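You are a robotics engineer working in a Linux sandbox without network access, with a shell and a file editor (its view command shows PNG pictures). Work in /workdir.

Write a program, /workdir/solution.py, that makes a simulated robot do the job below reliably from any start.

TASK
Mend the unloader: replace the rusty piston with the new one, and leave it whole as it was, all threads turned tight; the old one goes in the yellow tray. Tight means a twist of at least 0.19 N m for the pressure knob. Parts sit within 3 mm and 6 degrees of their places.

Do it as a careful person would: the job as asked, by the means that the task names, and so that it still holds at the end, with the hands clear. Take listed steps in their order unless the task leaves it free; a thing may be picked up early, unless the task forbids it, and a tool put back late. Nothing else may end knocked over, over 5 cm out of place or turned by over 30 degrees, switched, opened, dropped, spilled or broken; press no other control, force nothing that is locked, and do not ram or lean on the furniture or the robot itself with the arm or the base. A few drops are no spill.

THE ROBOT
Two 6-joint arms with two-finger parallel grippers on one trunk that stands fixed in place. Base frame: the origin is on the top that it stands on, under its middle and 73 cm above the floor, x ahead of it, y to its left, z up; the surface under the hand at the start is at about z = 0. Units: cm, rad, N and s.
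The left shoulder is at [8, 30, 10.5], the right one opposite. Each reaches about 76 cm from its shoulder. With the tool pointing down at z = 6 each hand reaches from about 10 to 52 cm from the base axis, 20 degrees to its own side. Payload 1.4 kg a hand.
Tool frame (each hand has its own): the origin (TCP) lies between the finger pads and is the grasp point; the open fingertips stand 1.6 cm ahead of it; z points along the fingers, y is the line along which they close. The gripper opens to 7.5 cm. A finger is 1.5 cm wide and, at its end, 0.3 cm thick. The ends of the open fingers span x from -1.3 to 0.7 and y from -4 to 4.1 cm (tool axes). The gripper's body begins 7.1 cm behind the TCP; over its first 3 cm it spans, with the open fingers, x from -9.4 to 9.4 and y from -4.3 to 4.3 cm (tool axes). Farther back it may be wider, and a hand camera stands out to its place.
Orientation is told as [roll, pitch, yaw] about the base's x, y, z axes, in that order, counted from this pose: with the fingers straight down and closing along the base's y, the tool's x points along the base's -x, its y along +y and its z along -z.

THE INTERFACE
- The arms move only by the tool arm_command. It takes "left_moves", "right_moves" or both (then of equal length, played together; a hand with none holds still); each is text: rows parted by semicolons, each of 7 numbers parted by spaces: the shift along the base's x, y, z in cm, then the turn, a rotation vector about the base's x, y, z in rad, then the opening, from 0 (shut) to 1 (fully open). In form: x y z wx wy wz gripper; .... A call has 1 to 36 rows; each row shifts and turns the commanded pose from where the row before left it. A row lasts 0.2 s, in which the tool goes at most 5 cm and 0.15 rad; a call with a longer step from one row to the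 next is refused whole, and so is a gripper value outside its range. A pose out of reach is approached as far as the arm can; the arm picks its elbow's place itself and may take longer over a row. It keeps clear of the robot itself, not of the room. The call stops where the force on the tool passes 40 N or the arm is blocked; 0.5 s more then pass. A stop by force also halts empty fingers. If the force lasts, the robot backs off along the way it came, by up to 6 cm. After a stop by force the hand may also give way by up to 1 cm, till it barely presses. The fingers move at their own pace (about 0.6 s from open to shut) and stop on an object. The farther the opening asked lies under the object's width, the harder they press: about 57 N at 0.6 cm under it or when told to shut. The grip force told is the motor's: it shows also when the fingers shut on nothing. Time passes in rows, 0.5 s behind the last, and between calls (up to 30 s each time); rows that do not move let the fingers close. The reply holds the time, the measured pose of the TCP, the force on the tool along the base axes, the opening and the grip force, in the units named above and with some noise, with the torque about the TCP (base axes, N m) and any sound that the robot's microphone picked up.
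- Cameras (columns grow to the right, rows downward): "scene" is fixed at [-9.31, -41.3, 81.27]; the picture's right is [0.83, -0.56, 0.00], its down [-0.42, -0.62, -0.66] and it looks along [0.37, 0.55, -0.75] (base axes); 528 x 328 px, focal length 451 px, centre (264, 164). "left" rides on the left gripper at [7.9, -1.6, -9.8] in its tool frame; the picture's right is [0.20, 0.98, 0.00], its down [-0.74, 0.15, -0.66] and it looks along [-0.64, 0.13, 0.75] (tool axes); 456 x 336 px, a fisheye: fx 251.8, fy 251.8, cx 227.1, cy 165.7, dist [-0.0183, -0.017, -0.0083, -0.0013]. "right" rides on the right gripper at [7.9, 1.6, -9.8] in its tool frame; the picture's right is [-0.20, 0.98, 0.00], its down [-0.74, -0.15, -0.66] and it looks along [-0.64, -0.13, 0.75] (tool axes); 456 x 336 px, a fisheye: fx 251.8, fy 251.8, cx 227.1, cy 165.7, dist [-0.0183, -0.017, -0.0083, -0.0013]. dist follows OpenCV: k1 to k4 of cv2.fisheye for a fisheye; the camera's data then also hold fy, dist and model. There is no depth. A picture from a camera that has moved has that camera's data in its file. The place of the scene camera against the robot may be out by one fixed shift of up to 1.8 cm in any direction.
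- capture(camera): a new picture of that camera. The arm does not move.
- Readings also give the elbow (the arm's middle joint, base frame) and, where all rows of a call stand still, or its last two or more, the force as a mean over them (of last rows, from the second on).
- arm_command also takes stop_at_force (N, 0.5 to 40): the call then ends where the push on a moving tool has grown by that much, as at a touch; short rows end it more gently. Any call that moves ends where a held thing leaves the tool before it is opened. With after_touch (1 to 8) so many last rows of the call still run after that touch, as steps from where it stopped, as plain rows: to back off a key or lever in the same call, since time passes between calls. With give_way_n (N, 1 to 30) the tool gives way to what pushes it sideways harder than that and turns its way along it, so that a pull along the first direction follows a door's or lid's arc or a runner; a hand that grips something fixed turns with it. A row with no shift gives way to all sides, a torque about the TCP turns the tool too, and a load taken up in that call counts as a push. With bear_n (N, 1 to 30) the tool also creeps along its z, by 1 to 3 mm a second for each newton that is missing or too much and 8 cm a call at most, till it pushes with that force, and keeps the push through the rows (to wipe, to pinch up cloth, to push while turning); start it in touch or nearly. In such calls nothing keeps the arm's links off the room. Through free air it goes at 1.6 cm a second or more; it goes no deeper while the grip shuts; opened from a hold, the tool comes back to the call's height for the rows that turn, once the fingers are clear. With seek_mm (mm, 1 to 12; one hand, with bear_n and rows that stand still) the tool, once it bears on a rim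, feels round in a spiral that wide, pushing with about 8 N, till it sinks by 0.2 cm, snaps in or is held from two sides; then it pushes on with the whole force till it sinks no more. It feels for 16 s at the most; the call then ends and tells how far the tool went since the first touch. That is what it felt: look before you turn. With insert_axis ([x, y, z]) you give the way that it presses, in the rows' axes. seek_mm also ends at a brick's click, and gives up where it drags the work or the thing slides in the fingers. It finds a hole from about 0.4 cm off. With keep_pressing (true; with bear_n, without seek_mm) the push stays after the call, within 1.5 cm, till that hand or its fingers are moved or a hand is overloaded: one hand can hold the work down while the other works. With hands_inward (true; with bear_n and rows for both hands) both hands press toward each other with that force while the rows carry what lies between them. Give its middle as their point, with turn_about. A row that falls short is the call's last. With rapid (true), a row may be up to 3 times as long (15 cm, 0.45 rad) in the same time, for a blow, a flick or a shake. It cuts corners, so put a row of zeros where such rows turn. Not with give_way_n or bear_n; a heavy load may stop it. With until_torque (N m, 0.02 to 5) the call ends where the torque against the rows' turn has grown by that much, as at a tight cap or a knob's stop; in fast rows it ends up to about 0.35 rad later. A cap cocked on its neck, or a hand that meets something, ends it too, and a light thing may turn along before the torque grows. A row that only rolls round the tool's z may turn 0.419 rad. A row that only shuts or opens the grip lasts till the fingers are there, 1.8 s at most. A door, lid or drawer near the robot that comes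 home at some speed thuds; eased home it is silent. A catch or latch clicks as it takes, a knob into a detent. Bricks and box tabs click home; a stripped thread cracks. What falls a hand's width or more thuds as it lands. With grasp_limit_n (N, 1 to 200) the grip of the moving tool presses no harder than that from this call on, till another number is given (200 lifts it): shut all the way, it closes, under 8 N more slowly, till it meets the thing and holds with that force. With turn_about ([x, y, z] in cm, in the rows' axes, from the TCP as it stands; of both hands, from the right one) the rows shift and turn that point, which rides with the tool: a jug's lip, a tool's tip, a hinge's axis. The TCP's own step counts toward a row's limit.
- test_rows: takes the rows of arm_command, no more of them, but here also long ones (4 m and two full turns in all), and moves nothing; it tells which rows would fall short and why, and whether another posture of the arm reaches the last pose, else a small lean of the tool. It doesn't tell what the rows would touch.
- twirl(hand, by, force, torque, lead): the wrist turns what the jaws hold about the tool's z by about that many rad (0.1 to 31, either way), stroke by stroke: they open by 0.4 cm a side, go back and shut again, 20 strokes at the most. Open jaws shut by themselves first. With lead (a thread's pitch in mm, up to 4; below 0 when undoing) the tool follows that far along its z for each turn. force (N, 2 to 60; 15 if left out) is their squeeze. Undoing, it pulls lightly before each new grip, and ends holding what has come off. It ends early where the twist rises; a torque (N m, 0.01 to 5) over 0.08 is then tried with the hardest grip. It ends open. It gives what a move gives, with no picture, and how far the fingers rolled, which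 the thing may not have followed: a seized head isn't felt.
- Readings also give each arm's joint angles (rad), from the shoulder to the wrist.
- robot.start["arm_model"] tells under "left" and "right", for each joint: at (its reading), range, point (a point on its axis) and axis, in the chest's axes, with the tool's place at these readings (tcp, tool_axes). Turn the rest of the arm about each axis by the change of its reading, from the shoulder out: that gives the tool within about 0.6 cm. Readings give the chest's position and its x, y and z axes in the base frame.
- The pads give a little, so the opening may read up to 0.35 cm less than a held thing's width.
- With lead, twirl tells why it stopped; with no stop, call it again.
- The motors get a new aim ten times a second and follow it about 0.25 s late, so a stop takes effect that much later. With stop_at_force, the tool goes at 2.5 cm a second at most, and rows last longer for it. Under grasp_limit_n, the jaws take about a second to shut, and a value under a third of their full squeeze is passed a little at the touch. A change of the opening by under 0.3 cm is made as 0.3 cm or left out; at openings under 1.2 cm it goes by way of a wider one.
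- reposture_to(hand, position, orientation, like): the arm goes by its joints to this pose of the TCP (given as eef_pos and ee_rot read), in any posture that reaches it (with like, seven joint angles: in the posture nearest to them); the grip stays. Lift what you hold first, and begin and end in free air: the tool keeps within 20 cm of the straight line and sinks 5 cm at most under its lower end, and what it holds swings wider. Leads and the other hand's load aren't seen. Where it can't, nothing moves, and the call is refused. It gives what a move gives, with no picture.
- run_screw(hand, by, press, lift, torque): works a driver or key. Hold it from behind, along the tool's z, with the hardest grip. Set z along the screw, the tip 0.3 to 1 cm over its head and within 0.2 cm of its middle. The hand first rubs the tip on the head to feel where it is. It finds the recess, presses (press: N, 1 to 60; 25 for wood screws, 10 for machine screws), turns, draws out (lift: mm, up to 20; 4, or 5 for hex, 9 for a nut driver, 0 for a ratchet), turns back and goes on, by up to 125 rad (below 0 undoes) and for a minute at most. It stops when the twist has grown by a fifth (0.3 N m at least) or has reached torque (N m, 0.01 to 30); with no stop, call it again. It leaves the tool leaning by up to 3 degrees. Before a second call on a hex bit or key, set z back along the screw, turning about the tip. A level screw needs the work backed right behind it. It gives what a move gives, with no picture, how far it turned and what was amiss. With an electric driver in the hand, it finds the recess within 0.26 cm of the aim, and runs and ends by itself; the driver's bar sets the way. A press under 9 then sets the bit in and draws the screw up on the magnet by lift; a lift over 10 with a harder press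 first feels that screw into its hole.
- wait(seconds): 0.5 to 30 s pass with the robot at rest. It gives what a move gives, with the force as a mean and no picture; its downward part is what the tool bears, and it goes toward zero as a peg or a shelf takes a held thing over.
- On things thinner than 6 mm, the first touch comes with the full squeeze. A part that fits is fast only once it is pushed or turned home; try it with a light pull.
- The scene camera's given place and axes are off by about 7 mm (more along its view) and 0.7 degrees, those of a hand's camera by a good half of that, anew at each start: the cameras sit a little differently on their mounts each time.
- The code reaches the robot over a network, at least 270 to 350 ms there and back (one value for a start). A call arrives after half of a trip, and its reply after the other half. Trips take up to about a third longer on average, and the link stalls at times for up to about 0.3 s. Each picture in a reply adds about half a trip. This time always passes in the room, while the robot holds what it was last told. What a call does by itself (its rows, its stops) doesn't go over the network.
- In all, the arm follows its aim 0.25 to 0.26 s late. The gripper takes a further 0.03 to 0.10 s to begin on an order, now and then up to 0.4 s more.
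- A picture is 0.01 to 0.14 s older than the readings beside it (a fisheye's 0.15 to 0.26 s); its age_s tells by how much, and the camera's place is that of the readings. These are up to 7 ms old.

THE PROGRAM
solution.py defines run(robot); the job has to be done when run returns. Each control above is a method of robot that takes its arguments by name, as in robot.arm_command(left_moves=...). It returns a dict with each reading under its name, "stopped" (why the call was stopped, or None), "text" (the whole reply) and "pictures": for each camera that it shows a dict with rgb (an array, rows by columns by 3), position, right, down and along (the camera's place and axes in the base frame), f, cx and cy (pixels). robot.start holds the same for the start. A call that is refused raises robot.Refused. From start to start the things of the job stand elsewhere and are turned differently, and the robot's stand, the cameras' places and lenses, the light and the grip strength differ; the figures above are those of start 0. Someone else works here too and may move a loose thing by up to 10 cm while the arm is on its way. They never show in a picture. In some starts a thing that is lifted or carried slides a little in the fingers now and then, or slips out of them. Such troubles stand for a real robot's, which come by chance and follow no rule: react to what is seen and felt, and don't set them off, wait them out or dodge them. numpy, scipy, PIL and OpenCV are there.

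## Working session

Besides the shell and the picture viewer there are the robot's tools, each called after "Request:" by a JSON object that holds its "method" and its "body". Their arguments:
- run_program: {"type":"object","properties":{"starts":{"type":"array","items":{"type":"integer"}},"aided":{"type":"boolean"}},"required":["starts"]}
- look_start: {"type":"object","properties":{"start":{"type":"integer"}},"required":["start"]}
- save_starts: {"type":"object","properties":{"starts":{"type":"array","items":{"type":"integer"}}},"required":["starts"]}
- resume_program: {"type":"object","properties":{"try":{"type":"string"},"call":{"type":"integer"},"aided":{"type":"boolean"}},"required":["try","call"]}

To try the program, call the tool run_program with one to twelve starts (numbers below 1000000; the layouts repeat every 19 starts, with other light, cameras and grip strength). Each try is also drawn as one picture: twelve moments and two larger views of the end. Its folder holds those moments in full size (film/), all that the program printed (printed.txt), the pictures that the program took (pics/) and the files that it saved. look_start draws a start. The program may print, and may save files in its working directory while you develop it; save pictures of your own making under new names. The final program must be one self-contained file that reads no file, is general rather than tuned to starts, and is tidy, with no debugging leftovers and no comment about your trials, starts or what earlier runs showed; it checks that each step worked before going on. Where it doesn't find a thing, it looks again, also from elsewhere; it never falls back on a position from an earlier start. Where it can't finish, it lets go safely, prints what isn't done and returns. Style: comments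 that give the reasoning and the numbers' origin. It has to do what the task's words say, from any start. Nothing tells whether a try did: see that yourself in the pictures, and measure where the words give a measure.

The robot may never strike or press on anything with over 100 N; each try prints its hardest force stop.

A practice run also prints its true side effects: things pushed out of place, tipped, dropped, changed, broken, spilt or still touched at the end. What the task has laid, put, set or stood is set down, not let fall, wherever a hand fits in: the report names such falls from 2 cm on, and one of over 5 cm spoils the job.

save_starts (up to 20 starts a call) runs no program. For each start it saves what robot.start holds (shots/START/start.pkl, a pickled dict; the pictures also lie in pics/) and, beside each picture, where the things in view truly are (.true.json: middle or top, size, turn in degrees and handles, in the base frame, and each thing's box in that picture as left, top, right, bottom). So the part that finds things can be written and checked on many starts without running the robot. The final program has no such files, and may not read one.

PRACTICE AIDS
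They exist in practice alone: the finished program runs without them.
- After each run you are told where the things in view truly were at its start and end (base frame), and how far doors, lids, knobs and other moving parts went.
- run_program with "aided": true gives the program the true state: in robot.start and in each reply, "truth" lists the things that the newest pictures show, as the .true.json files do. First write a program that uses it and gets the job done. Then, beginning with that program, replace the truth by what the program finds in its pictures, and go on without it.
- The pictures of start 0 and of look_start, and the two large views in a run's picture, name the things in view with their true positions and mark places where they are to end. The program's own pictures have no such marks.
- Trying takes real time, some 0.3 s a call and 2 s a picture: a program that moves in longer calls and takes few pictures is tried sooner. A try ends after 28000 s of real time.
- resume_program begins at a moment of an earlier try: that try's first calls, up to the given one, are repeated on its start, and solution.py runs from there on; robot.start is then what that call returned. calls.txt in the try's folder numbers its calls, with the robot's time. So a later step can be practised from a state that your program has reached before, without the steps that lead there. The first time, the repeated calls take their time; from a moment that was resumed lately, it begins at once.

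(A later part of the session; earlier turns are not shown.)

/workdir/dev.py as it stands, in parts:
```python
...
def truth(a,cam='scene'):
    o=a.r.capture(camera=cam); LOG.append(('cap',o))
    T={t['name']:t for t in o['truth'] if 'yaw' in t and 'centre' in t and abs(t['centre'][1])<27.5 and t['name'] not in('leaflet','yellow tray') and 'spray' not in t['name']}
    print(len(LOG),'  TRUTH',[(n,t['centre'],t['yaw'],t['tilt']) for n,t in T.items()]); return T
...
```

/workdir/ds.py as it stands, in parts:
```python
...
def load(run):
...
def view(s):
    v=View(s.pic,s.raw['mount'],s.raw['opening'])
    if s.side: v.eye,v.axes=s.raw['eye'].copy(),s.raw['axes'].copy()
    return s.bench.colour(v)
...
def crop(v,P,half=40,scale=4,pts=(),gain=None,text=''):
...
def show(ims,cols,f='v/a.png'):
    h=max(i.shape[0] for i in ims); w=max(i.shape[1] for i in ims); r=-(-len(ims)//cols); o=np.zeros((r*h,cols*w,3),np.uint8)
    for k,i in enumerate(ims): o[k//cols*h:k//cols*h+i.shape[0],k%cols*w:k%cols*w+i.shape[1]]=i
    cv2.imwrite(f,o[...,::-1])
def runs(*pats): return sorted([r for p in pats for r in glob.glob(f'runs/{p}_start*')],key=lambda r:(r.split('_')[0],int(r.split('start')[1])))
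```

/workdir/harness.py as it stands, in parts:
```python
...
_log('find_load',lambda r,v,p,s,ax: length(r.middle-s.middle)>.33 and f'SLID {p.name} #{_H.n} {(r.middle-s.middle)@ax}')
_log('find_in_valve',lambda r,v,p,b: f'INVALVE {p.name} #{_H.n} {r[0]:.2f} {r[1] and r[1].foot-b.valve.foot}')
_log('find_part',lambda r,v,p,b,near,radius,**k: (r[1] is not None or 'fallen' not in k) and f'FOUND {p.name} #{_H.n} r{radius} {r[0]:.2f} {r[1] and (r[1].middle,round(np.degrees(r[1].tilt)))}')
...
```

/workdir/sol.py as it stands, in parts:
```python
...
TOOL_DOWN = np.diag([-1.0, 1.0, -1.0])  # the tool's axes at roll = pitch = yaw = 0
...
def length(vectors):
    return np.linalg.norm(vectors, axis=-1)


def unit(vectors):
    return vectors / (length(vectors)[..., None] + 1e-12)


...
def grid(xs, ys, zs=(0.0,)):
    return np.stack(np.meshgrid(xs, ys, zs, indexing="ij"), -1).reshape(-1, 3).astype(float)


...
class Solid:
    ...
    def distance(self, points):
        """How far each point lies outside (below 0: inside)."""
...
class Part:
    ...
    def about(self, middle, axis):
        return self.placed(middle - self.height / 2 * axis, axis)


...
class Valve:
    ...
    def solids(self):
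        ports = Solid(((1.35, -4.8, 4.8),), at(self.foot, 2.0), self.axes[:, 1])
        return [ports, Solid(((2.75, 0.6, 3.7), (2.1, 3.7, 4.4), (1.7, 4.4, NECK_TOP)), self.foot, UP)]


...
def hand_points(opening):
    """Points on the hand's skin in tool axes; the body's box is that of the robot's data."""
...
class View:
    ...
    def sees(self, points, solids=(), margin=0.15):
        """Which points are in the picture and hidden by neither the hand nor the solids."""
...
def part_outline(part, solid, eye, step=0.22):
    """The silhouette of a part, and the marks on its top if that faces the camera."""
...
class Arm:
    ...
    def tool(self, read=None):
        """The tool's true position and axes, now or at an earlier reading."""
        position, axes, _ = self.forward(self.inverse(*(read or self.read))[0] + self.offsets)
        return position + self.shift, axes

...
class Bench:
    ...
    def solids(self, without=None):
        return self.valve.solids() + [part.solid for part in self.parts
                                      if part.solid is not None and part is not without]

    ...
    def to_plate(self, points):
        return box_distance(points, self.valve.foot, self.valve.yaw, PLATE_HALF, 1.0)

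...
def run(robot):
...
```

Request:
{"method": "run_program", "body": {"starts": [21,25,26,27,29,30,31,33], "aided": true}}

```text
start 21: the program ran to its end; ended at 534 s after 326 calls; force stops 1, the hardest at 40 N; side effects: ul guide is still touched; picture: runs/032_start21/film.png
truly, at the start (base frame, cm): pressure knob middle [34.5, 7.0, 7.4], turned -90.0 degrees; scrap top [24.4, -5.8, 0.4], turned -85.0 degrees; rotor middle [38.5, -31.0, 1.9], turned -90.0 degrees; red spray tip middle [37.9, 36.5, 2.1], turned -90.0 degrees; green spray tip middle [42.3, 36.5, 2.1], turned -90.0 degrees; nozzle cone middle [35.5, -23.0, 3.4], turned -90.0 degrees; black spray tip middle [33.5, 36.5, 2.1], turned -90.0 degrees; gauze filter middle [29.5, -31.0, 1.3], turned -90.0 degrees; white spray tip middle [29.1, 36.5, 2.1], turned -90.0 degrees; nozzle inlet body middle [35.5, -42.0, 2.2], turned -90.0 degrees; yellow spray tip middle [24.7, 36.5, 2.1], turned -90.0 degrees; hour meter middle [23.5, 44.0, 1.3], turned -102.0 degrees; leaflet middle [62.9, -42.0, 13.3], turned -90.0 degrees; control panel middle [37.0, 56.5, 2.3], turned -90.0 degrees; leaflet middle [57.5, 6.8, 13.3], turned -86.0 degrees; pressure gauge middle [23.3, 52.0, 1.4], turned -65.0 degrees
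truly, at the end (base frame, cm): new piston middle [34.5, 7.0, 5.2], turned 62.0 degrees; piston guide middle [34.6, 7.0, 9.2], turned -90.0 degrees; blue spring middle [27.2, 18.6, 1.6], turned 1.0 degrees; pressure knob middle [23.9, 4.1, 3.0], turned -31.0 degrees; rusty piston middle [24.5, -5.9, 2.6], turned -116.0 degrees; scrap top [24.4, -5.8, 0.4], turned -85.0 degrees; gauze filter middle [29.5, -31.0, 1.3], turned -90.0 degrees; yellow tray middle [24.4, -5.8, 1.1], turned -85.0 degrees; nozzle cone middle [35.5, -23.0, 3.4], turned -90.0 degrees; leaflet middle [57.5, 6.8, 13.3], turned -86.0 degrees; nozzle inlet body middle [35.5, -42.0, 2.2], turned -90.0 degrees; rotor middle [38.5, -31.0, 1.9], turned -90.0 degrees; black spray tip middle [33.5, 36.5, 2.1], turned -90.0 degrees; red spray tip middle [37.9, 36.5, 2.1], turned -90.0 degrees; white spray tip middle [29.1, 36.5, 2.1], turned -90.0 degrees; green spray tip middle [42.3, 36.5, 2.1], turned -90.0 degrees
['TypeError: <lambda>() takes 4 positional arguments but 5 were given', '', 'cpu 48 t 533.5 calls 326']

start 25: the program ran to its end; ended at 705 s after 427 calls; force stops 0; side effects: ul guide is still touched; picture: runs/032_start25/film.png
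truly, at the start (base frame, cm): new piston middle [19.8, 8.7, 2.2], turned 161.0 degrees; pressure knob middle [29.5, -3.0, 7.4], turned -90.0 degrees; scrap top [15.1, -5.1, 0.4], turned -130.0 degrees; green spray tip middle [37.3, 26.5, 2.1], turned -90.0 degrees; red spray tip middle [32.9, 26.5, 2.1], turned -90.0 degrees; nozzle cone middle [30.5, -33.0, 3.4], turned -90.0 degrees; black spray tip middle [28.5, 26.5, 2.1], turned -90.0 degrees; rotor middle [33.5, -41.0, 1.9], turned -90.0 degrees; white spray tip middle [24.1, 26.5, 2.1], turned -90.0 degrees; control panel middle [32.0, 46.5, 2.3], turned -90.0 degrees; gauze filter middle [24.5, -41.0, 1.3], turned -90.0 degrees; yellow spray tip middle [19.7, 26.5, 2.1], turned -90.0 degrees; hour meter middle [18.5, 34.0, 1.3], turned -102.0 degrees; leaflet middle [57.9, 46.5, 13.3], turned -90.0 degrees; nozzle inlet body middle [30.5, -52.0, 2.2], turned -90.0 degrees; pressure gauge middle [18.3, 42.0, 1.4], turned -65.0 degrees
truly, at the end (base frame, cm): new piston middle [29.5, -3.0, 5.2], turned -106.0 degrees; piston guide middle [29.5, -2.7, 9.5], turned -177.0 degrees; blue spring middle [37.1, -11.6, 1.6], turned -73.0 degrees; pressure knob middle [29.8, -14.6, 3.0], turned -66.0 degrees; rusty piston middle [14.8, -5.2, 2.6], turned -150.0 degrees; scrap top [15.0, -5.1, 0.4], turned -131.0 degrees; hour meter middle [18.5, 34.0, 1.3], turned -102.0 degrees; yellow spray tip middle [19.7, 26.5, 2.1], turned -90.0 degrees; white spray tip middle [24.1, 26.5, 2.1], turned -90.0 degrees; pressure gauge middle [18.3, 42.0, 1.4], turned -65.0 degrees; black spray tip middle [28.5, 26.5, 2.1], turned -90.0 degrees; yellow tray middle [15.0, -5.1, 1.1], turned -131.0 degrees; red spray tip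 middle [32.9, 26.5, 2.1], turned -90.0 degrees; soap knob middle [18.8, 48.9, 0.9], turned -130.0 degrees; control panel middle [32.0, 46.5, 2.3], turned -90.0 degrees; green spray tip middle [37.3, 26.5, 2.1], turned -90.0 degrees
['TypeError: <lambda>() takes 4 positional arguments but 5 were given', '', 'cpu 95 t 704.6 calls 427']

start 26: the program ran to its end; ended at 362 s after 217 calls; force stops 0; side effects: ul guide is still touched; picture: runs/032_start26/film.png
truly, at the start (base frame, cm): new piston middle [28.5, 26.9, 2.2], turned -143.0 degrees; pressure knob middle [29.5, 12.0, 7.4], turned -90.0 degrees; scrap top [38.0, 17.6, 0.4], turned 14.0 degrees; rotor middle [33.5, -26.0, 1.9], turned -90.0 degrees; green spray tip middle [37.3, 41.5, 2.1], turned -90.0 degrees; nozzle inlet body middle [30.5, -37.0, 2.2], turned -90.0 degrees; yellow tray middle [38.0, 17.6, 1.1], turned 14.0 degrees; red spray tip middle [32.9, 41.5, 2.1], turned -90.0 degrees; nozzle cone middle [30.5, -18.0, 3.4], turned -90.0 degrees; black spray tip middle [28.5, 41.5, 2.1], turned -90.0 degrees; gauze filter middle [24.5, -26.0, 1.3], turned -90.0 degrees; leaflet middle [57.9, -37.0, 13.3], turned -90.0 degrees; white spray tip middle [24.1, 41.5, 2.1], turned -90.0 degrees; leaflet middle [56.2, 14.5, 13.3], turned -90.0 degrees; yellow spray tip middle [19.7, 41.5, 2.1], turned -90.0 degrees; hour meter middle [18.5, 49.0, 1.3], turned -102.0 degrees
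truly, at the end (base frame, cm): new piston middle [29.5, 12.0, 5.2], turned -173.0 degrees; piston guide middle [29.5, 11.8, 9.5], turned -91.0 degrees; blue spring middle [29.5, 0.2, 1.6], turned -104.0 degrees; pressure knob middle [19.1, 12.1, 3.0], turned -32.0 degrees; rusty piston middle [38.8, 17.9, 2.6], turned -48.0 degrees; scrap top [38.0, 17.6, 0.4], turned 14.0 degrees; yellow tray middle [38.0, 17.6, 1.1], turned 14.0 degrees; gauze filter middle [24.5, -26.0, 1.3], turned -90.0 degrees; nozzle inlet body middle [30.5, -37.0, 2.2], turned -90.0 degrees; rotor middle [33.5, -26.0, 1.9], turned -90.0 degrees; nozzle cone middle [30.5, -18.0, 3.4], turned -90.0 degrees; leaflet middle [56.2, 14.5, 13.3], turned -90.0 degrees; black spray tip middle [28.5, 41.5, 2.1], turned -90.0 degrees; red spray tip middle [32.9, 41.5, 2.1], turned -90.0 degrees; white spray tip middle [24.1, 41.5, 2.1], turned -90.0 degrees; green spray tip middle [37.3, 41.5, 2.1], turned -90.0 degrees
['TypeError: <lambda>() takes 4 positional arguments but 5 were given', '', 'cpu 23 t 361.1 calls 217']

start 27: the program ran to its end; ended at 377 s after 225 calls; force stops 0; side effects: ul guide is still touched; picture: runs/032_start27/film.png
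truly, at the start (base frame, cm): new piston middle [37.0, -9.5, 2.2], turned 72.0 degrees; pressure knob middle [29.5, -3.0, 7.4], turned -90.0 degrees; scrap top [20.1, -16.1, 0.4], turned -68.0 degrees; green spray tip middle [37.3, 26.5, 2.1], turned -90.0 degrees; red spray tip middle [32.9, 26.5, 2.1], turned -90.0 degrees; nozzle cone middle [30.5, -33.0, 3.4], turned -90.0 degrees; black spray tip middle [28.5, 26.5, 2.1], turned -90.0 degrees; rotor middle [33.5, -41.0, 1.9], turned -90.0 degrees; white spray tip middle [24.1, 26.5, 2.1], turned -90.0 degrees; control panel middle [32.0, 46.5, 2.3], turned -90.0 degrees; gauze filter middle [24.5, -41.0, 1.3], turned -90.0 degrees; leaflet middle [57.9, 46.5, 13.3], turned -90.0 degrees; nozzle inlet body middle [30.5, -52.0, 2.2], turned -90.0 degrees; yellow tray middle [20.1, -16.1, 1.1], turned -68.0 degrees; pressure gauge middle [18.3, 42.0, 1.4], turned -65.0 degrees; leaflet middle [57.9, -52.0, 13.3], turned -90.0 degrees
truly, at the end (base frame, cm): new piston middle [29.5, -3.0, 5.2], turned 87.0 degrees; piston guide middle [29.7, -3.1, 9.2], turned -90.0 degrees; blue spring middle [20.8, 4.4, 1.6], turned -80.0 degrees; pressure knob middle [19.3, -3.0, 3.0], turned 39.0 degrees; rusty piston middle [20.2, -16.5, 2.6], turned -94.0 degrees; scrap top [20.1, -16.1, 0.4], turned -68.0 degrees; yellow spray tip middle [19.7, 26.5, 2.1], turned -90.0 degrees; hour meter middle [18.5, 34.0, 1.3], turned -102.0 degrees; white spray tip middle [24.1, 26.5, 2.1], turned -90.0 degrees; pressure gauge middle [18.3, 42.0, 1.4], turned -65.0 degrees; yellow tray middle [20.1, -16.1, 1.1], turned -68.0 degrees; leaflet middle [51.1, -3.2, 13.3], turned -87.0 degrees; control panel middle [32.0, 46.5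, 2.3], turned -90.0 degrees; nozzle cone middle [30.5, -33.0, 3.4], turned -90.0 degrees; rotor middle [33.5, -41.0, 1.9], turned -90.0 degrees; gauze filter middle [24.5, -41.0, 1.3], turned -90.0 degrees
['TypeError: <lambda>() takes 4 positional arguments but 5 were given', '', 'cpu 26 t 375.7 calls 225']

start 29: the program ran to its end; ended at 476 s after 271 calls; force stops 0; side effects: ul guide is still touched; picture: runs/032_start29/film.png
truly, at the start (base frame, cm): new piston middle [40.1, -10.4, 2.2], turned 129.0 degrees; pressure knob middle [34.5, 2.0, 7.4], turned -90.0 degrees; scrap top [20.7, 13.9, 0.4], turned 5.0 degrees; red spray tip middle [37.9, 31.5, 2.1], turned -90.0 degrees; green spray tip middle [42.3, 31.5, 2.1], turned -90.0 degrees; nozzle cone middle [35.5, -28.0, 3.4], turned -90.0 degrees; black spray tip middle [33.5, 31.5, 2.1], turned -90.0 degrees; rotor middle [38.5, -36.0, 1.9], turned -90.0 degrees; white spray tip middle [29.1, 31.5, 2.1], turned -90.0 degrees; gauze filter middle [29.5, -36.0, 1.3], turned -90.0 degrees; yellow spray tip middle [24.7, 31.5, 2.1], turned -90.0 degrees; nozzle inlet body middle [35.5, -47.0, 2.2], turned -90.0 degrees; hour meter middle [23.5, 39.0, 1.3], turned -102.0 degrees; control panel middle [37.0, 51.5, 2.3], turned -90.0 degrees; pressure gauge middle [23.3, 47.0, 1.4], turned -65.0 degrees; yellow tray middle [20.7, 13.9, 1.1], turned 5.0 degrees
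truly, at the end (base frame, cm): new piston middle [34.5, 2.0, 5.2], turned 63.0 degrees; piston guide middle [34.4, 1.9, 9.3], turned -104.0 degrees; blue spring middle [34.6, 13.8, 1.6], turned -76.0 degrees; pressure knob middle [24.2, 2.1, 3.0], turned -60.0 degrees; gauze filter middle [29.5, -36.0, 1.3], turned -90.0 degrees; nozzle cone middle [35.5, -28.0, 3.4], turned -90.0 degrees; yellow tray middle [20.7, 13.9, 1.1], turned 5.0 degrees; rotor middle [38.5, -36.0, 1.9], turned -90.0 degrees; leaflet middle [58.1, -2.6, 13.3], turned -90.0 degrees; nozzle inlet body middle [35.5, -47.0, 2.2], turned -90.0 degrees; black spray tip middle [33.5, 31.5, 2.1], turned -90.0 degrees; red spray tip middle [37.9, 31.5, 2.1], turned -90.0 degrees; white spray tip middle [29.1, 31.5, 2.1], turned -90.0 degrees; green spray tip middle [42.3, 31.5, 2.1], turned -90.0 degrees; yellow spray tip middle [24.7, 31.5, 2.1], turned -90.0 degrees; leaflet middle [62.9, -47.0, 13.3], turned -90.0 degrees
['TypeError: <lambda>() takes 4 positional arguments but 5 were given', '', 'cpu 60 t 475.6 calls 271']

start 30: the program ran to its end; ended at 365 s after 223 calls; force stops 0; side effects: ul guide is still touched; picture: runs/032_start30/film.png
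truly, at the start (base frame, cm): new piston middle [10.4, 17.2, 2.2], turned -50.0 degrees; pressure knob middle [24.5, 12.0, 7.4], turned -90.0 degrees; scrap top [20.9, -4.9, 0.4], turned -92.0 degrees; leaflet middle [52.9, -37.0, 13.3], turned -90.0 degrees; rotor middle [28.5, -26.0, 1.9], turned -90.0 degrees; green spray tip middle [32.3, 41.5, 2.1], turned -90.0 degrees; red spray tip middle [27.9, 41.5, 2.1], turned -90.0 degrees; nozzle inlet body middle [25.5, -37.0, 2.2], turned -90.0 degrees; nozzle cone middle [25.5, -18.0, 3.4], turned -90.0 degrees; leaflet middle [48.7, 11.0, 13.3], turned -98.0 degrees; black spray tip middle [23.5, 41.5, 2.1], turned -90.0 degrees; white spray tip middle [19.1, 41.5, 2.1], turned -90.0 degrees; yellow tray middle [20.9, -4.9, 1.1], turned -92.0 degrees; leaflet middle [52.9, 61.5, 13.3], turned -90.0 degrees; control panel middle [27.0, 61.5, 2.3], turned -90.0 degrees; pressure gauge middle [13.3, 57.0, 1.4], turned -65.0 degrees
truly, at the end (base frame, cm): new piston middle [24.5, 12.0, 5.2], turned -21.0 degrees; piston guide middle [24.6, 12.2, 9.2], turned -150.0 degrees; blue spring middle [26.2, 23.7, 1.6], turned -64.0 degrees; pressure knob middle [14.1, 10.8, 3.0], turned 6.0 degrees; rusty piston middle [20.9, -4.4, 2.6], turned -111.0 degrees; scrap top [20.9, -4.9, 0.4], turned -92.0 degrees; nozzle inlet body middle [25.5, -37.0, 2.2], turned -90.0 degrees; gauze filter middle [19.5, -26.0, 1.3], turned -90.0 degrees; rotor middle [28.5, -26.0, 1.9], turned -90.0 degrees; nozzle cone middle [25.5, -18.0, 3.4], turned -90.0 degrees; yellow tray middle [20.9, -4.9, 1.1], turned -92.0 degrees; leaflet middle [48.7, 11.0, 13.3], turned -98.0 degrees; black spray tip middle [23.5, 41.5, 2.1], turned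 -90.0 degrees; red spray tip middle [27.9, 41.5, 2.1], turned -90.0 degrees; white spray tip middle [19.1, 41.5, 2.1], turned -90.0 degrees; green spray tip middle [32.3, 41.5, 2.1], turned -90.0 degrees
['TypeError: <lambda>() takes 4 positional arguments but 5 were given', '', 'cpu 22 t 364.6 calls 223']

start 31: the program ran to its end; ended at 364 s after 218 calls; force stops 0; side effects: ul guide is still touched; picture: runs/032_start31/film.png
truly, at the start (base frame, cm): new piston middle [29.2, 4.3, 2.2], turned 32.0 degrees; pressure knob middle [34.5, 2.0, 7.4], turned -90.0 degrees; scrap top [26.9, -11.2, 0.4], turned -87.0 degrees; red spray tip middle [37.9, 31.5, 2.1], turned -90.0 degrees; green spray tip middle [42.3, 31.5, 2.1], turned -90.0 degrees; nozzle cone middle [35.5, -28.0, 3.4], turned -90.0 degrees; black spray tip middle [33.5, 31.5, 2.1], turned -90.0 degrees; rotor middle [38.5, -36.0, 1.9], turned -90.0 degrees; white spray tip middle [29.1, 31.5, 2.1], turned -90.0 degrees; gauze filter middle [29.5, -36.0, 1.3], turned -90.0 degrees; yellow spray tip middle [24.7, 31.5, 2.1], turned -90.0 degrees; nozzle inlet body middle [35.5, -47.0, 2.2], turned -90.0 degrees; hour meter middle [23.5, 39.0, 1.3], turned -102.0 degrees; control panel middle [37.0, 51.5, 2.3], turned -90.0 degrees; yellow tray middle [26.9, -11.2, 1.1], turned -87.0 degrees; pressure gauge middle [23.3, 47.0, 1.4], turned -65.0 degrees
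truly, at the end (base frame, cm): new piston middle [34.5, 2.0, 5.2], turned 36.0 degrees; piston guide middle [34.5, 2.0, 9.2], turned -91.0 degrees; blue spring middle [34.4, 13.7, 1.6], turned -74.0 degrees; pressure knob middle [24.1, -1.1, 3.0], turned -77.0 degrees; rusty piston middle [27.2, -11.5, 2.6], turned -169.0 degrees; scrap top [27.0, -11.2, 0.4], turned -87.0 degrees; gauze filter middle [29.5, -36.0, 1.3], turned -90.0 degrees; yellow tray middle [27.0, -11.2, 1.1], turned -87.0 degrees; nozzle cone middle [35.5, -28.0, 3.4], turned -90.0 degrees; rotor middle [38.5, -36.0, 1.9], turned -90.0 degrees; leaflet middle [58.9, -0.9, 13.3], turned -86.0 degrees; nozzle inlet body middle [35.5, -47.0, 2.2], turned -90.0 degrees; black spray tip middle [33.5, 31.5, 2.1], turned -90.0 degrees; red spray tip middle [37.9, 31.5, 2.1], turned -90.0 degrees; white spray tip middle [29.1, 31.5, 2.1], turned -90.0 degrees; green spray tip middle [42.3, 31.5, 2.1], turned -90.0 degrees
['TypeError: <lambda>() takes 4 positional arguments but 5 were given', '', 'cpu 23 t 363.4 calls 218']

start 33: the program ran to its end; ended at 373 s after 210 calls; force stops 0; side effects: ul guide is still touched; picture: runs/032_start33/film.png
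truly, at the start (base frame, cm): new piston middle [29.7, 26.5, 2.2], turned -135.0 degrees; pressure knob middle [34.5, 12.0, 7.4], turned -90.0 degrees; scrap top [35.1, -5.6, 0.4], turned -123.0 degrees; rotor middle [38.5, -26.0, 1.9], turned -90.0 degrees; nozzle inlet body middle [35.5, -37.0, 2.2], turned -90.0 degrees; red spray tip middle [37.9, 41.5, 2.1], turned -90.0 degrees; green spray tip middle [42.3, 41.5, 2.1], turned -90.0 degrees; nozzle cone middle [35.5, -18.0, 3.4], turned -90.0 degrees; gauze filter middle [29.5, -26.0, 1.3], turned -90.0 degrees; black spray tip middle [33.5, 41.5, 2.1], turned -90.0 degrees; white spray tip middle [29.1, 41.5, 2.1], turned -90.0 degrees; yellow spray tip middle [24.7, 41.5, 2.1], turned -90.0 degrees; leaflet middle [62.9, -37.0, 13.3], turned -90.0 degrees; leaflet middle [57.8, 9.6, 13.3], turned -98.0 degrees; yellow tray middle [35.1, -5.6, 1.1], turned -123.0 degrees; hour meter middle [23.5, 49.0, 1.3], turned -102.0 degrees
truly, at the end (base frame, cm): new piston middle [34.5, 12.0, 5.2], turned -158.0 degrees; piston guide middle [34.4, 11.9, 9.2], turned -90.0 degrees; blue spring middle [25.5, 17.9, 1.6], turned -89.0 degrees; pressure knob middle [18.7, 12.4, 2.3], turned 91.0 degrees; rusty piston middle [35.5, -5.7, 2.6], turned -99.0 degrees; scrap top [35.1, -5.6, 0.4], turned -123.0 degrees; gauze filter middle [29.5, -26.0, 1.3], turned -90.0 degrees; yellow tray middle [35.1, -5.6, 1.1], turned -123.0 degrees; nozzle inlet body middle [35.5, -37.0, 2.2], turned -90.0 degrees; leaflet middle [57.8, 9.6, 13.3], turned -98.0 degrees; nozzle cone middle [35.5, -18.0, 3.4], turned -90.0 degrees; black spray tip middle [33.5, 41.5, 2.1], turned -90.0 degrees; red spray tip middle [37.9, 41.5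, 2.1], turned -90.0 degrees; white spray tip middle [29.1, 41.5, 2.1], turned -90.0 degrees; green spray tip middle [42.3, 41.5, 2.1], turned -90.0 degrees; yellow spray tip middle [24.7, 41.5, 2.1], turned -90.0 degrees
['TypeError: <lambda>() takes 4 positional arguments but 5 were given', '', 'cpu 32 t 372.2 calls 210']
```

```bash
cd /workdir && sed -i "s/_log('find_in_valve',lambda r,v,p,b:/_log('find_in_valve',lambda r,v,p,b,*a:/" harness.py && python anom.py runs/032_start* | grep -v HELD | cut -c1-200; grep -B25 -A12 'stopped in row' runs/032_start21/out.txt | cut -c1-170 | grep -v FOUND
```

```text
runs/032_start21 wiggles 1 {'take': 10, 'park': 6, 'inse': 4} cpu 48 t 533.5 calls 326
   insert left new piston #18 |   DROP drop=new:valve:0.9
   recover new piston #186 t3 | > recover new piston #186 t331.3
   recover new piston #186 t3 |   GRASP new piston None
   park left spring #202 t363 |   GRASP new piston None
   park left knob #228 t402.6 |   GRASP new piston left spin -2.38 pitch -0.7 op 4.4
   take_bench new piston #242 |    #251 t435.1 l n1 [2F[0.2, -0.3, 0.6] Tz0.03 op2.16 !! stopped in row 1 (left hand): the force on the tool passed its limit at 40 N (the readings are from after the s
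   insert left guide new pist | CRASH Traceback (most recent call last):
runs/032_start25 wiggles 2 {'take': 19, 'park': 7, 'inse': 6} cpu 95 t 704.6 calls 427
   insert right new piston #1 |   DROP drop=new:valve:0.9
   recover new piston #196 t3 | > recover new piston #196 t328.1
   recover new piston #196 t3 |   PART new piston #201 [0.24 2.94 0.07] tilt 96 believed 95 same at [ 17.86 -18.49   0.73]
   take_bench new piston #202 |   PART new piston #204 [-0.01  3.16  0.15] tilt 96 believed 95 same at [ 18.11 -18.72   0.65]
   take_bench new piston #205 |   PART new piston #207 [-0.04  3.07  0.11] tilt 96 believed 95 same at [ 18.15 -18.63   0.7 ]
   take_bench new piston #205 |   PART new piston #209 [0.05 2.94 0.23] tilt 96 believed 95 same at [ 18.05 -18.49   0.58]
   take_bench new piston #210 |   PART new piston #212 [-0.02  3.09  0.11] tilt 96 believed 95 same at [ 18.12 -18.64   0.7 ]
   take_bench new piston #213 |   PART new piston #215 [-0.07  3.09  0.11] tilt 96 believed 95 same at [ 18.17 -18.64   0.69]
   take_bench new piston #213 |   GRASP new piston None
   take_bench new piston #242 |   PART new piston #244 [0.03 3.15 0.14] tilt 96 believed 95 same at [ 18.07 -18.71   0.66]
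   take_bench new piston #242 |   PART new piston #246 [0.04 3.08 0.22] tilt 96 believed 95 same at [ 18.06 -18.63   0.58]
   take_bench new piston #242 |   PART new piston #248 [0.05 3.05 0.23] tilt 96 believed 95 same at [ 18.05 -18.6    0.58]
   recover new piston #254 t4 | > recover new piston #254 t419.7
   take_bench new piston #260 |    #264 t451.5 l n9 [1F[0.0, -2.4, 0.5] Tz0.01 op3.13  !! [('left hand out of reach, approached as far as the arm can', 'row 6 (row 6: the arm would meet the other arm;
   take_bench new piston #271 |   SLID new piston #284 [-0.05 -0.   -0.48]
   park right new piston #284 |   GRASP new piston left spin 0.43 pitch 0.7 op 4.4
   take_bench guide #375 t603 |   PART guide #377 [-0.04  0.   -0.01] tilt 50 believed 53 CHANGED at [ 23.   -14.34   1.26]
   take_bench guide #375 t603 |   GRASP guide right spin 1.79 pitch -0.3 op 5.6
   insert right guide new pis | CRASH Traceback (most recent call last):
runs/032_start26 wiggles 1 {'take': 6, 'park': 3, 'inse': 2} cpu 23 t 361.1 calls 217
   insert left guide new pist | CRASH Traceback (most recent call last):
runs/032_start27 wiggles 1 {'take': 6, 'park': 3, 'inse': 2} cpu 26 t 375.7 calls 225
   take_valve knob #41 t71.6 |   VALVEFIX [ 0.07 -0.31  0.  ]
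   insert right guide new pis | CRASH Traceback (most recent call last):
runs/032_start29 wiggles 1 {'take': 8, 'park': 5, 'inse': 4} cpu 60 t 475.6 calls 271
   park left guide #131 t240. |   DROP drop=guide:bench:0.9
   recover guide #137 t251.5 | > recover guide #137 t251.5
   recover guide #137 t251.5 |   PART guide #142 [-0.2   0.01 -0.02] tilt 180 believed 0 same at [20.76 -7.46  1.05]
   park right new piston #178 |   DROP drop=new:valve:0.9
   recover new piston #185 t3 | > recover new piston #185 t343.6
   recover new piston #185 t3 |   GRASP new piston right spin -0.83 pitch 0.7 op 4.4
   take_bench new piston #191 |   SLID new piston #201 [-0.18  0.01 -0.33]
   park right new piston #201 |   SLID new piston #206 [-0.2   0.01  0.32]
   take_bench guide #255 t452 |   PART guide #257 [0.1  0.04 0.05] tilt 180 believed 0 same at [20.45 -7.48  0.98]
   take_bench guide #255 t452 |   PART guide #259 [ 0.17  0.01 -0.02] tilt 180 believed 0 same at [20.39 -7.45  1.05]
   take_bench guide #255 t452 |   PART guide #262 [0.18 0.08 0.19] tilt 180 believed 0 same at [20.38 -7.52  0.83]
   insert left guide new pist | CRASH Traceback (most recent call last):
runs/032_start30 wiggles 1 {'take': 6, 'park': 3, 'inse': 2} cpu 22 t 364.6 calls 223
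   insert left guide new pist | CRASH Traceback (most recent call last):
runs/032_start31 wiggles 1 {'take': 6, 'park': 3, 'inse': 2} cpu 23 t 363.4 calls 218
   insert left guide new pist | CRASH Traceback (most recent call last):
runs/032_start33 wiggles 1 {'take': 6, 'park': 3, 'inse': 2} cpu 32 t 372.2 calls 210
   park left knob #80 t184.3 |   DROP drop=knob:bench:0.9
   recover knob #86 t196.7 | > recover knob #86 t196.7
   insert left guide new pist | CRASH Traceback (most recent call last):
   #235 t412.3 l n1 [23.52, 3.94, 2.84] [-0.007, -0.024, -1.505] F[-0.2, 1.0, 0.2] Tz-0.01 op4.42  
   #236 t413.3 l n1 [23.62, 3.98, 2.69] [-0.005, -0.026, -1.503] F[-0.4, -1.2, 2.3] Tz-0.03 op4.42  
   #237 t414.4 l n1 [23.64, 4.0, 2.67] [-0.003, -0.03, -1.503] F[0.2, -2.2, 7.4] Tz0.02 op4.42  
   #238 t415.4 l n1 [23.59, 3.97, 2.72] [-0.003, -0.031, -1.503] F[-0.3, -0.7, 0.3] Tz0.01 op4.42  
   #239 t416.6 l n1 [23.57, 3.96, 2.71] [-0.004, -0.03, -1.505] F[-0.1, -0.1, 0.6] Tz0.0 op7.12  
   #240 t419.0 l n7 [23.66, 4.13, 8.81] [-0.007, -0.022, -1.503] F[-0.2, 0.1, -1.3] Tz0.03 op7.12  
  PART knob #241 [-0.17  0.11 -0.25] tilt 0 believed 0 same at [23.95  4.03  3.22]
  GRASP new piston left spin -2.38 pitch -0.7 op 4.4
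> take_from_bench new piston #242 t419.0
   #243 t424.8 l n19 [24.0, 11.4, 8.86] [0.085, 0.679, -3.055] F[0.2, -0.3, 1.8] Tz0.0 op4.42  
  PART new piston #244 [-0.05  0.21  0.07] tilt 96 believed 95 same at [25.47 10.93  0.73]
   #245 t428.5 l n8 [23.97, 11.22, 4.13] [0.082, 0.681, -3.062] F[-0.3, -0.7, 2.0] Tz-0.03 op4.42  
  PART new piston #246 [ 0.03  0.3  -0.07] tilt 96 believed 95 same at [25.4  10.84  0.87]
   #247 t431.1 l n2 [23.96, 11.1, 2.25] [0.082, 0.681, -3.062] F[-1.5, 1.3, 5.1] Tz-0.33 op4.38  
  PART new piston #248 [ 0.05  0.31 -0.09] tilt 96 believed 95 same at [25.38 10.83  0.89]
   #249 t432.9 l n1 [23.93, 11.07, 2.24] [0.082, 0.681, -3.062] F[-3.2, 3.5, 10.2] Tz-0.51 op4.38  
   #250 t434.0 l n1 [23.99, 11.06, 2.22] [0.081, 0.682, -3.063] F[-5.0, 5.8, 19.2] Tz-0.93 op4.34  
   #251 t435.1 l n1 [24.02, 10.43, 2.46] [0.099, 0.695, -3.053] F[0.2, -0.3, 0.6] Tz0.03 op2.16 !! stopped in row 1 (left hand): the force on the tool passed its limit at
   #252 t436.3 l n1 [23.98, 10.43, 2.44] [0.099, 0.695, -3.053] F[-0.5, 0.3, 0.6] Tz0.01 op1.08  
   #253 t437.7 l n3 [24.11, 10.72, 4.45] [0.089, 0.691, -3.061] F[-0.2, -0.1, -1.4] Tz-0.01 op1.08  
  HELD new piston #254 true-believed (tool axes) [ 0.05 -0.16  0.16] tilt 95 believed 95.0
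> insert left new piston #254 t437.7
> park left new piston #254 t437.7
  SPOT new piston (array([23.88, 11.45,  0.  ]), np.float64(-0.75)) pitch 0.84
   #258 t445.8 l n26 [23.65, 13.01, 10.8] [-0.058, -0.857, -1.471] F[-0.1, 0.5, 0.9] Tz0.0 op1.06  
  HELD new piston #259 true-believed (tool axes) [ 0.11 -0.05 -0.15] tilt 7 believed 6.1
   #260 t448.8 l n6 [23.62, 13.13, 5.44] [-0.058, -0.855, -1.472] F[0.3, -0.8, 0.1] Tz0.01 op1.06  
   #261 t449.9 l n1 [23.62, 13.13, 5.01] [-0.058, -0.855, -1.47] F[-0.7, -0.5, -0.3] Tz0.01 op1.06  
   #262 t451.0 l n1 [23.77, 13.12, 4.69] [-0.061, -0.859, -1.468] F[0.1, 0.7, -0.3] Tz-0.01 op1.06  
```

```bash
cd /workdir && python - <<'E'
from ds import *
D=load('runs/032_start21')
ims=[]
for s in D:
    if s.n in(244,248):
        v=view(s); ims.append(np.uint8(np.clip(v.rgb*1.3,0,255)))
        print(s.n,{k:(t[0],t[1]) for k,t in s.truth.items()},s.tool[0],s.bench.tray,s.bench.valve)
        print({k:p.solid and p.solid.middle for k,p in s.parts.items()})
        if s.n==248:
            P=s.tool[0]+hand_points(4.4)@s.tool[1].T
            for k,p in s.parts.items():
                if p.solid: d=p.solid.distance(P); print(k,d.min(),hand_points(4.4)[d.argmin()])
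            for so in s.bench.valve.solids(): d=so.distance(P); print('valve',d.min(),hand_points(4.4)[d.argmin()])
            print(P[:,2].min(), s.bench.to_plate(P).min())
D=load('runs/032_start25')
for s in D:
    if s.n in(201,209,248,377):
        v=view(s); p=s.parts['new piston' if s.n<300 else 'guide']; so=p.solid
        if so is None: so=p.about(np.array([17.86,-18.49,.73]),Y)
        ims.append(crop(v,so.middle,57,2,[part_outline(p,so,v.eye).points],text=str(s.n),gain=1.3))
show([ims[0],ims[1],np.hstack(ims[2:4]),np.hstack(ims[4:6])],2)
E
```

```text
244 {'new piston': (array([25.38, 11.14,  0.8 ]), 96), 'guide': (array([34.68, 18.64,  1.1 ]), 0), 'spring': (array([27.08, 18.64,  1.6 ]), 0), 'knob': (array([23.78,  4.14,  3.  ]), 0), 'rusty piston': (array([24.38, -5.86,  2.6 ]), 0)} [24.03 11.06  8.95] Tray(centre=array([24.4 , -6.08,  0.  ]), yaw=np.float64(1.61)) Valve(foot=array([34.38,  7.04,  0.  ]), yaw=np.float64(0.009321302787619178))
{'knob': array([23.95,  4.03,  3.22]), 'spring': array([26.98, 18.71,  1.73]), 'guide': array([34.5 , 18.62,  1.01]), 'rusty piston': array([24.51, -6.11,  2.74]), 'new piston': array([25.33, 11.12,  0.72])}
248 {'new piston': (array([25.38, 11.14,  0.8 ]), 96), 'guide': (array([34.68, 18.64,  1.1 ]), 0), 'spring': (array([27.08, 18.64,  1.6 ]), 0), 'knob': (array([23.78,  4.14,  3.  ]), 0), 'rusty piston': (array([24.38, -5.86,  2.6 ]), 0)} [23.97 10.78  2.34] Tray(centre=array([25.2 , -8.06,  0.  ]), yaw=np.float64(1.6800000000000002)) Valve(foot=array([34.38,  7.04,  0.  ]), yaw=np.float64(0.009321302787619178))
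{'knob': array([23.95,  4.03,  3.22]), 'spring': array([26.98, 18.71,  1.73]), 'guide': array([34.5 , 18.62,  1.01]), 'rusty piston': array([24.51, -6.11,  2.74]), 'new piston': array([25.4 , 10.84,  0.87])}
knob 1.2235008251499564 [ 0.8   3.76 -3.5 ]
spring 4.443150569368489 [ 0.8  -2.41  1.6 ]
guide 8.923924582141064 [ 0.8  -2.41  1.6 ]
rusty piston 12.627459617248391 [ 0.8   4.11 -4.35]
new piston 1.4876268883032133 [ 0.8 -2.2  1.6]
valve 7.431469987433934 [ 0.8 -2.2  1.6]
valve 6.155918907281972 [0.8  2.41 1.6 ]
0.812613096670747 5.5094678548543
```

View /workdir/v/a.png

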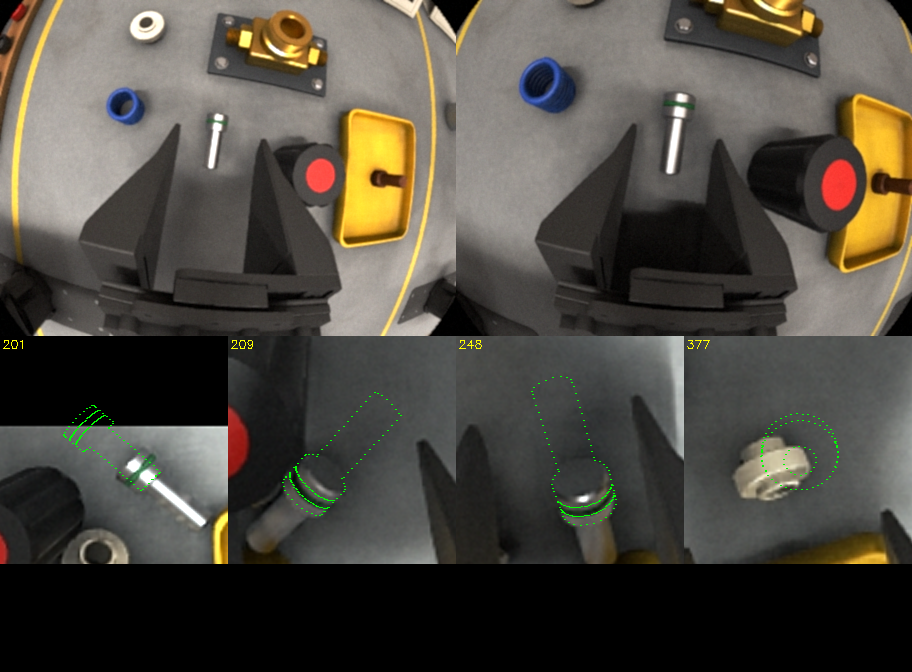

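```bash
cd /workdir && python - <<'E'
from ds import *
D=pickle.load(open('runs/032_start21/log.pkl','rb'))['log']
for n in (245,247,249,250):
    o=D[n][2]; F=np.array(o['left_force']); T=np.array(o['left_wrist_torque']); r=np.cross(F,T)/(F@F)*100
    R=Rotation.from_euler('xyz',o['left_ee_rot']).as_matrix()@TOOL_DOWN
    print(n,F,T,'r',r,'along',unit(F),'tool',r@R,unit(F)@R,o['left_joint angles'],o['left_elbow'])
D=pickle.load(open('runs/031_start21/log.pkl','rb'))['log']
for n in (317,321,324,327):
    o=D[n][2]; F=np.array(o['left_force']); T=np.array(o['left_wrist_torque']); r=np.cross(F,T)/(F@F)*100
    R=Rotation.from_euler('xyz',o['left_ee_rot']).as_matrix()@TOOL_DOWN
    print(n,F,T,'r',r,'along',unit(F),'tool',r@R,unit(F)@R)
E
ls runs/032_start21 runs/032_start21/film; cat runs/032_start21/film/*.txt 2>/dev/null | head
```

```text
245 [-0.3 -0.7  2. ] [ 0.02  0.03 -0.03] r [-0.85  0.68  0.11] along [-0.14 -0.33  0.93] tool [-0.55 -0.69 -0.64] [ 0.46  0.38 -0.8 ] [1.356, -0.185, 0.0, 2.632, 0.485, 2.229, -1.806] [5.39, 32.8, 36.5]
247 [-1.5  1.3  5.1] [-0.21  0.78 -0.33] r [-14.71  -5.23  -2.99] along [-0.27  0.24  0.93] tool [-13.6    4.62  -6.81] [ 0.39 -0.19 -0.9 ] [1.358, -0.112, 0.0, 2.67, 0.375, 2.229, -1.803] [5.81, 30.89, 36.69]
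249 [-3.2  3.5 10.2] [-0.24  1.23 -0.51] r [-11.33  -3.22  -2.45] along [-0.28  0.31  0.91] tool [-10.51   2.75  -5.16] [ 0.37 -0.26 -0.89] [1.36, -0.11, 0.0, 2.67, 0.374, 2.229, -1.803] [5.81, 30.89, 36.69]
250 [-5.   5.8 19.2] [-0.47  2.34 -0.93] r [-11.78  -3.2   -2.1 ] along [-0.24  0.28  0.93] tool [-10.63   2.74  -5.73] [ 0.42 -0.23 -0.88] [1.358, -0.11, 0.0, 2.672, 0.37, 2.229, -1.806] [5.81, 30.89, 36.69]
317 [-0.4 -1.1  6.1] [0.04 0.1  0.1 ] r [-1.87  0.74  0.01] along [-0.06 -0.18  0.98] tool [ 0.36  1.92 -0.45] [-0.47 -0.12 -0.87]
321 [-6.9 -2.7 14.1] [-0.13 -0.12 -0.22] r [ 0.9  -1.32  0.19] along [-0.43 -0.17  0.89] tool [ 0.3  -1.54 -0.37] [-0.25  0.18 -0.95]
324 [-9.9 -8.7 21.3] [0.06 0.1  0.03] r [-0.38  0.25 -0.07] along [-0.4  -0.35  0.85] tool [0.06 0.46 0.01] [-0.14  0.04 -0.99]
327 [-9.3 -5.5 20.3] [-0.13 -0.02 -0.21] r [ 0.3  -0.87 -0.1 ] along [-0.4  -0.24  0.88] tool [ 0.48 -0.76 -0.2 ] [-0.21  0.12 -0.97]
runs/032_start21:
calls.txt
film
film.png
log.pkl
out.txt
pics
printed.txt
solution.py

runs/032_start21/film:
00_0s.png
01_18s.png
02_42s.png
03_64s.png
04_102s.png
05_133s.png
06_181s.png
07_230s.png
08_283s.png
09_352s.png
10_439s.png
11_534s.png
```

View /workdir/runs/032_start21/film.png

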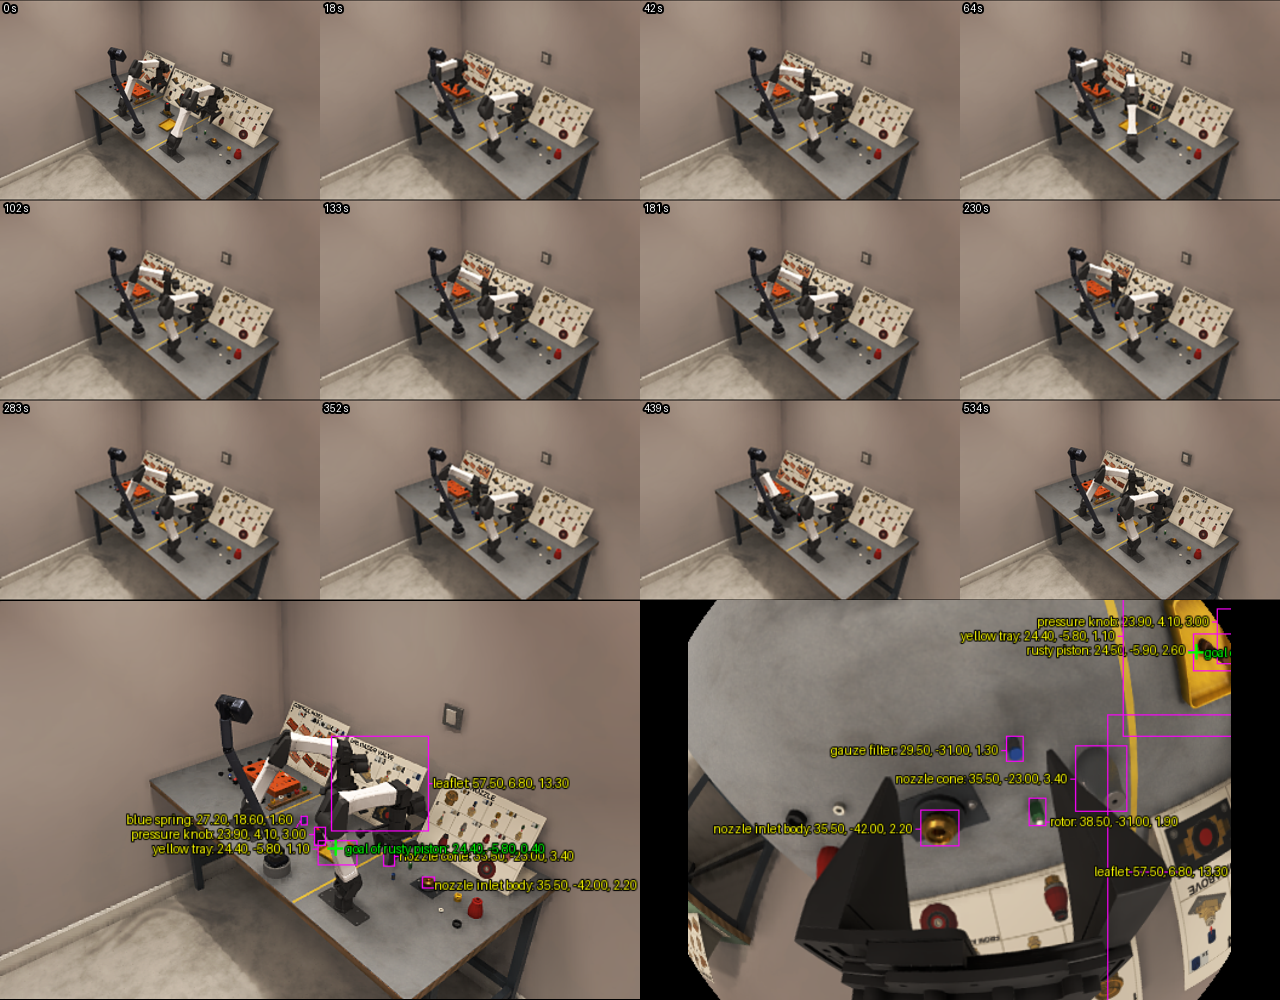

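```bash
cd /workdir && cat > t47.py <<'E'
from ds import *
C=[]
for r in runs('030','031','032'):
    L=pickle.load(open(r+'/log.pkl','rb'))['log']
    for s in load(r):
        if not s.side: continue
        o=[x[2] for x in L[:s.n] if 'left_eef_pos' in x[2]][-1]; k='right' if s.side=='left' else 'left'
        p=np.array(o[k+'_eef_pos']); A=Rotation.from_euler('xyz',o[k+'_ee_rot']).as_matrix()@TOOL_DOWN
        c=p+A@[-4.4,0,-5]; d=length(c-s.raw['eye'])
        if d>40: continue
        v=view(s)
        if v.sees(np.array([c,p,p+A@[-9.4,0,-7]])).all(): C.append((d/(.3+abs(unit(c-v.eye)@A[:,1])),s,v,p,A,o[k+'_opening']))
C.sort(key=lambda c:c[0]); print(len(C))
ims=[]
for c in C[:24:4]:
    d,s,v,p,A,op=c
    ims.append(crop(v,p+A@[-4.4,0,-5],80,2,[p+hand_points(op)@A.T,p+grid([-9.4],[-5.9,-3.75,3.75,5.9],[-4.9])@A.T],gain=1.8,text=f'{s.run[5:]} {s.n}'))
show(ims,3)
E
python t47.py
```

```text
0Traceback (most recent call last):
  File "/workdir/t47.py", line 18, in <module>
    show(ims,3)
    ~~~~^^^^^^^
  File "/workdir/ds.py", line 48, in show
    h=max(i.shape[0] for i in ims); w=max(i.shape[1] for i in ims); r=-(-len(ims)//cols); o=np.zeros((r*h,cols*w,3),np.uint8)
ValueError: max() iterable argument is empty
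```

View /workdir/v/a.png

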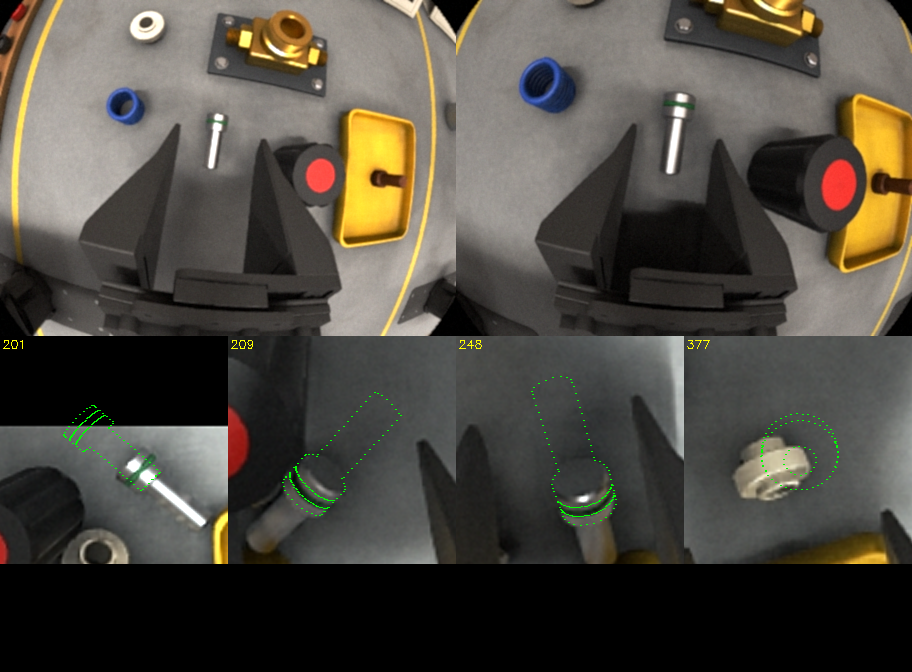

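```bash
cd /workdir && cat > solution.py <<'E'
import pickle,numpy as np
def run(robot):
    out=[]
    for pos,ori in (([26,-12,48],[0.0,-1.2,0.0]),([26,-12,48],[0.9,-1.2,0.0]),([26,-12,48],[-0.9,-1.2,0.0]),([24,-10,46],[0.0,-0.6,-0.5])):
        try: o=robot.reposture_to(hand='right',position=pos,orientation=ori)
        except robot.Refused as e: print(e); continue
        out.append((o,robot.capture(camera='scene')['pictures']['scene']))
    pickle.dump(out,open('g.pkl','wb'))
E
```

```text
(no output)
```

Request:
{"method": "run_program", "body": {"starts": [0], "aided": true}}

```text
start 0: the program ran to its end; ended at 3 s after 5 calls; force stops 0; side effects: none; picture: runs/033_start0/film.png
truly, at the start (base frame, cm): new piston middle [38.5, 5.2, 2.2], turned -63.0 degrees; pressure knob middle [29.5, 2.0, 7.4], turned -90.0 degrees; scrap top [16.3, -1.6, 0.4], turned 167.0 degrees; green spray tip middle [37.3, 31.5, 2.1], turned -90.0 degrees; red spray tip middle [32.9, 31.5, 2.1], turned -90.0 degrees; nozzle cone middle [30.5, -28.0, 3.4], turned -90.0 degrees; rotor middle [33.5, -36.0, 1.9], turned -90.0 degrees; black spray tip middle [28.5, 31.5, 2.1], turned -90.0 degrees; white spray tip middle [24.1, 31.5, 2.1], turned -90.0 degrees; gauze filter middle [24.5, -36.0, 1.3], turned -90.0 degrees; yellow spray tip middle [19.7, 31.5, 2.1], turned -90.0 degrees; nozzle inlet body middle [30.5, -47.0, 2.2], turned -90.0 degrees; control panel middle [32.0, 51.5, 2.3], turned -90.0 degrees; leaflet middle [57.9, -47.0, 13.3], turned -90.0 degrees; hour meter middle [18.5, 39.0, 1.3], turned -102.0 degrees; leaflet middle [57.9, 51.5, 13.3], turned -90.0 degrees
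truly, at the end (base frame, cm): new piston middle [38.5, 5.2, 2.2], turned -63.0 degrees; pressure knob middle [29.5, 2.0, 7.4], turned -90.0 degrees; scrap top [16.3, -1.6, 0.4], turned 167.0 degrees; green spray tip middle [37.3, 31.5, 2.1], turned -90.0 degrees; red spray tip middle [32.9, 31.5, 2.1], turned -90.0 degrees; black spray tip middle [28.5, 31.5, 2.1], turned -90.0 degrees; white spray tip middle [24.1, 31.5, 2.1], turned -90.0 degrees; yellow spray tip middle [19.7, 31.5, 2.1], turned -90.0 degrees; control panel middle [32.0, 51.5, 2.3], turned -90.0 degrees; hour meter middle [18.5, 39.0, 1.3], turned -102.0 degrees; leaflet middle [57.9, 51.5, 13.3], turned -90.0 degrees; leaflet middle [55.7, 5.2, 13.3], turned -90.0 degrees; pressure gauge middle [18.3, 47.0, 1.4], turned -65.0 degrees; soap knob middle [18.8, 53.9, 0.9], turned -130.0 degrees; rocker unit middle [18.5, 59.5, 1.4], turned -75.0 degrees; yellow tray middle [16.3, -1.6, 1.1], turned 167.0 degrees
it found no way there; nothing moved
it found no way there; nothing moved
it found no way there; nothing moved
```

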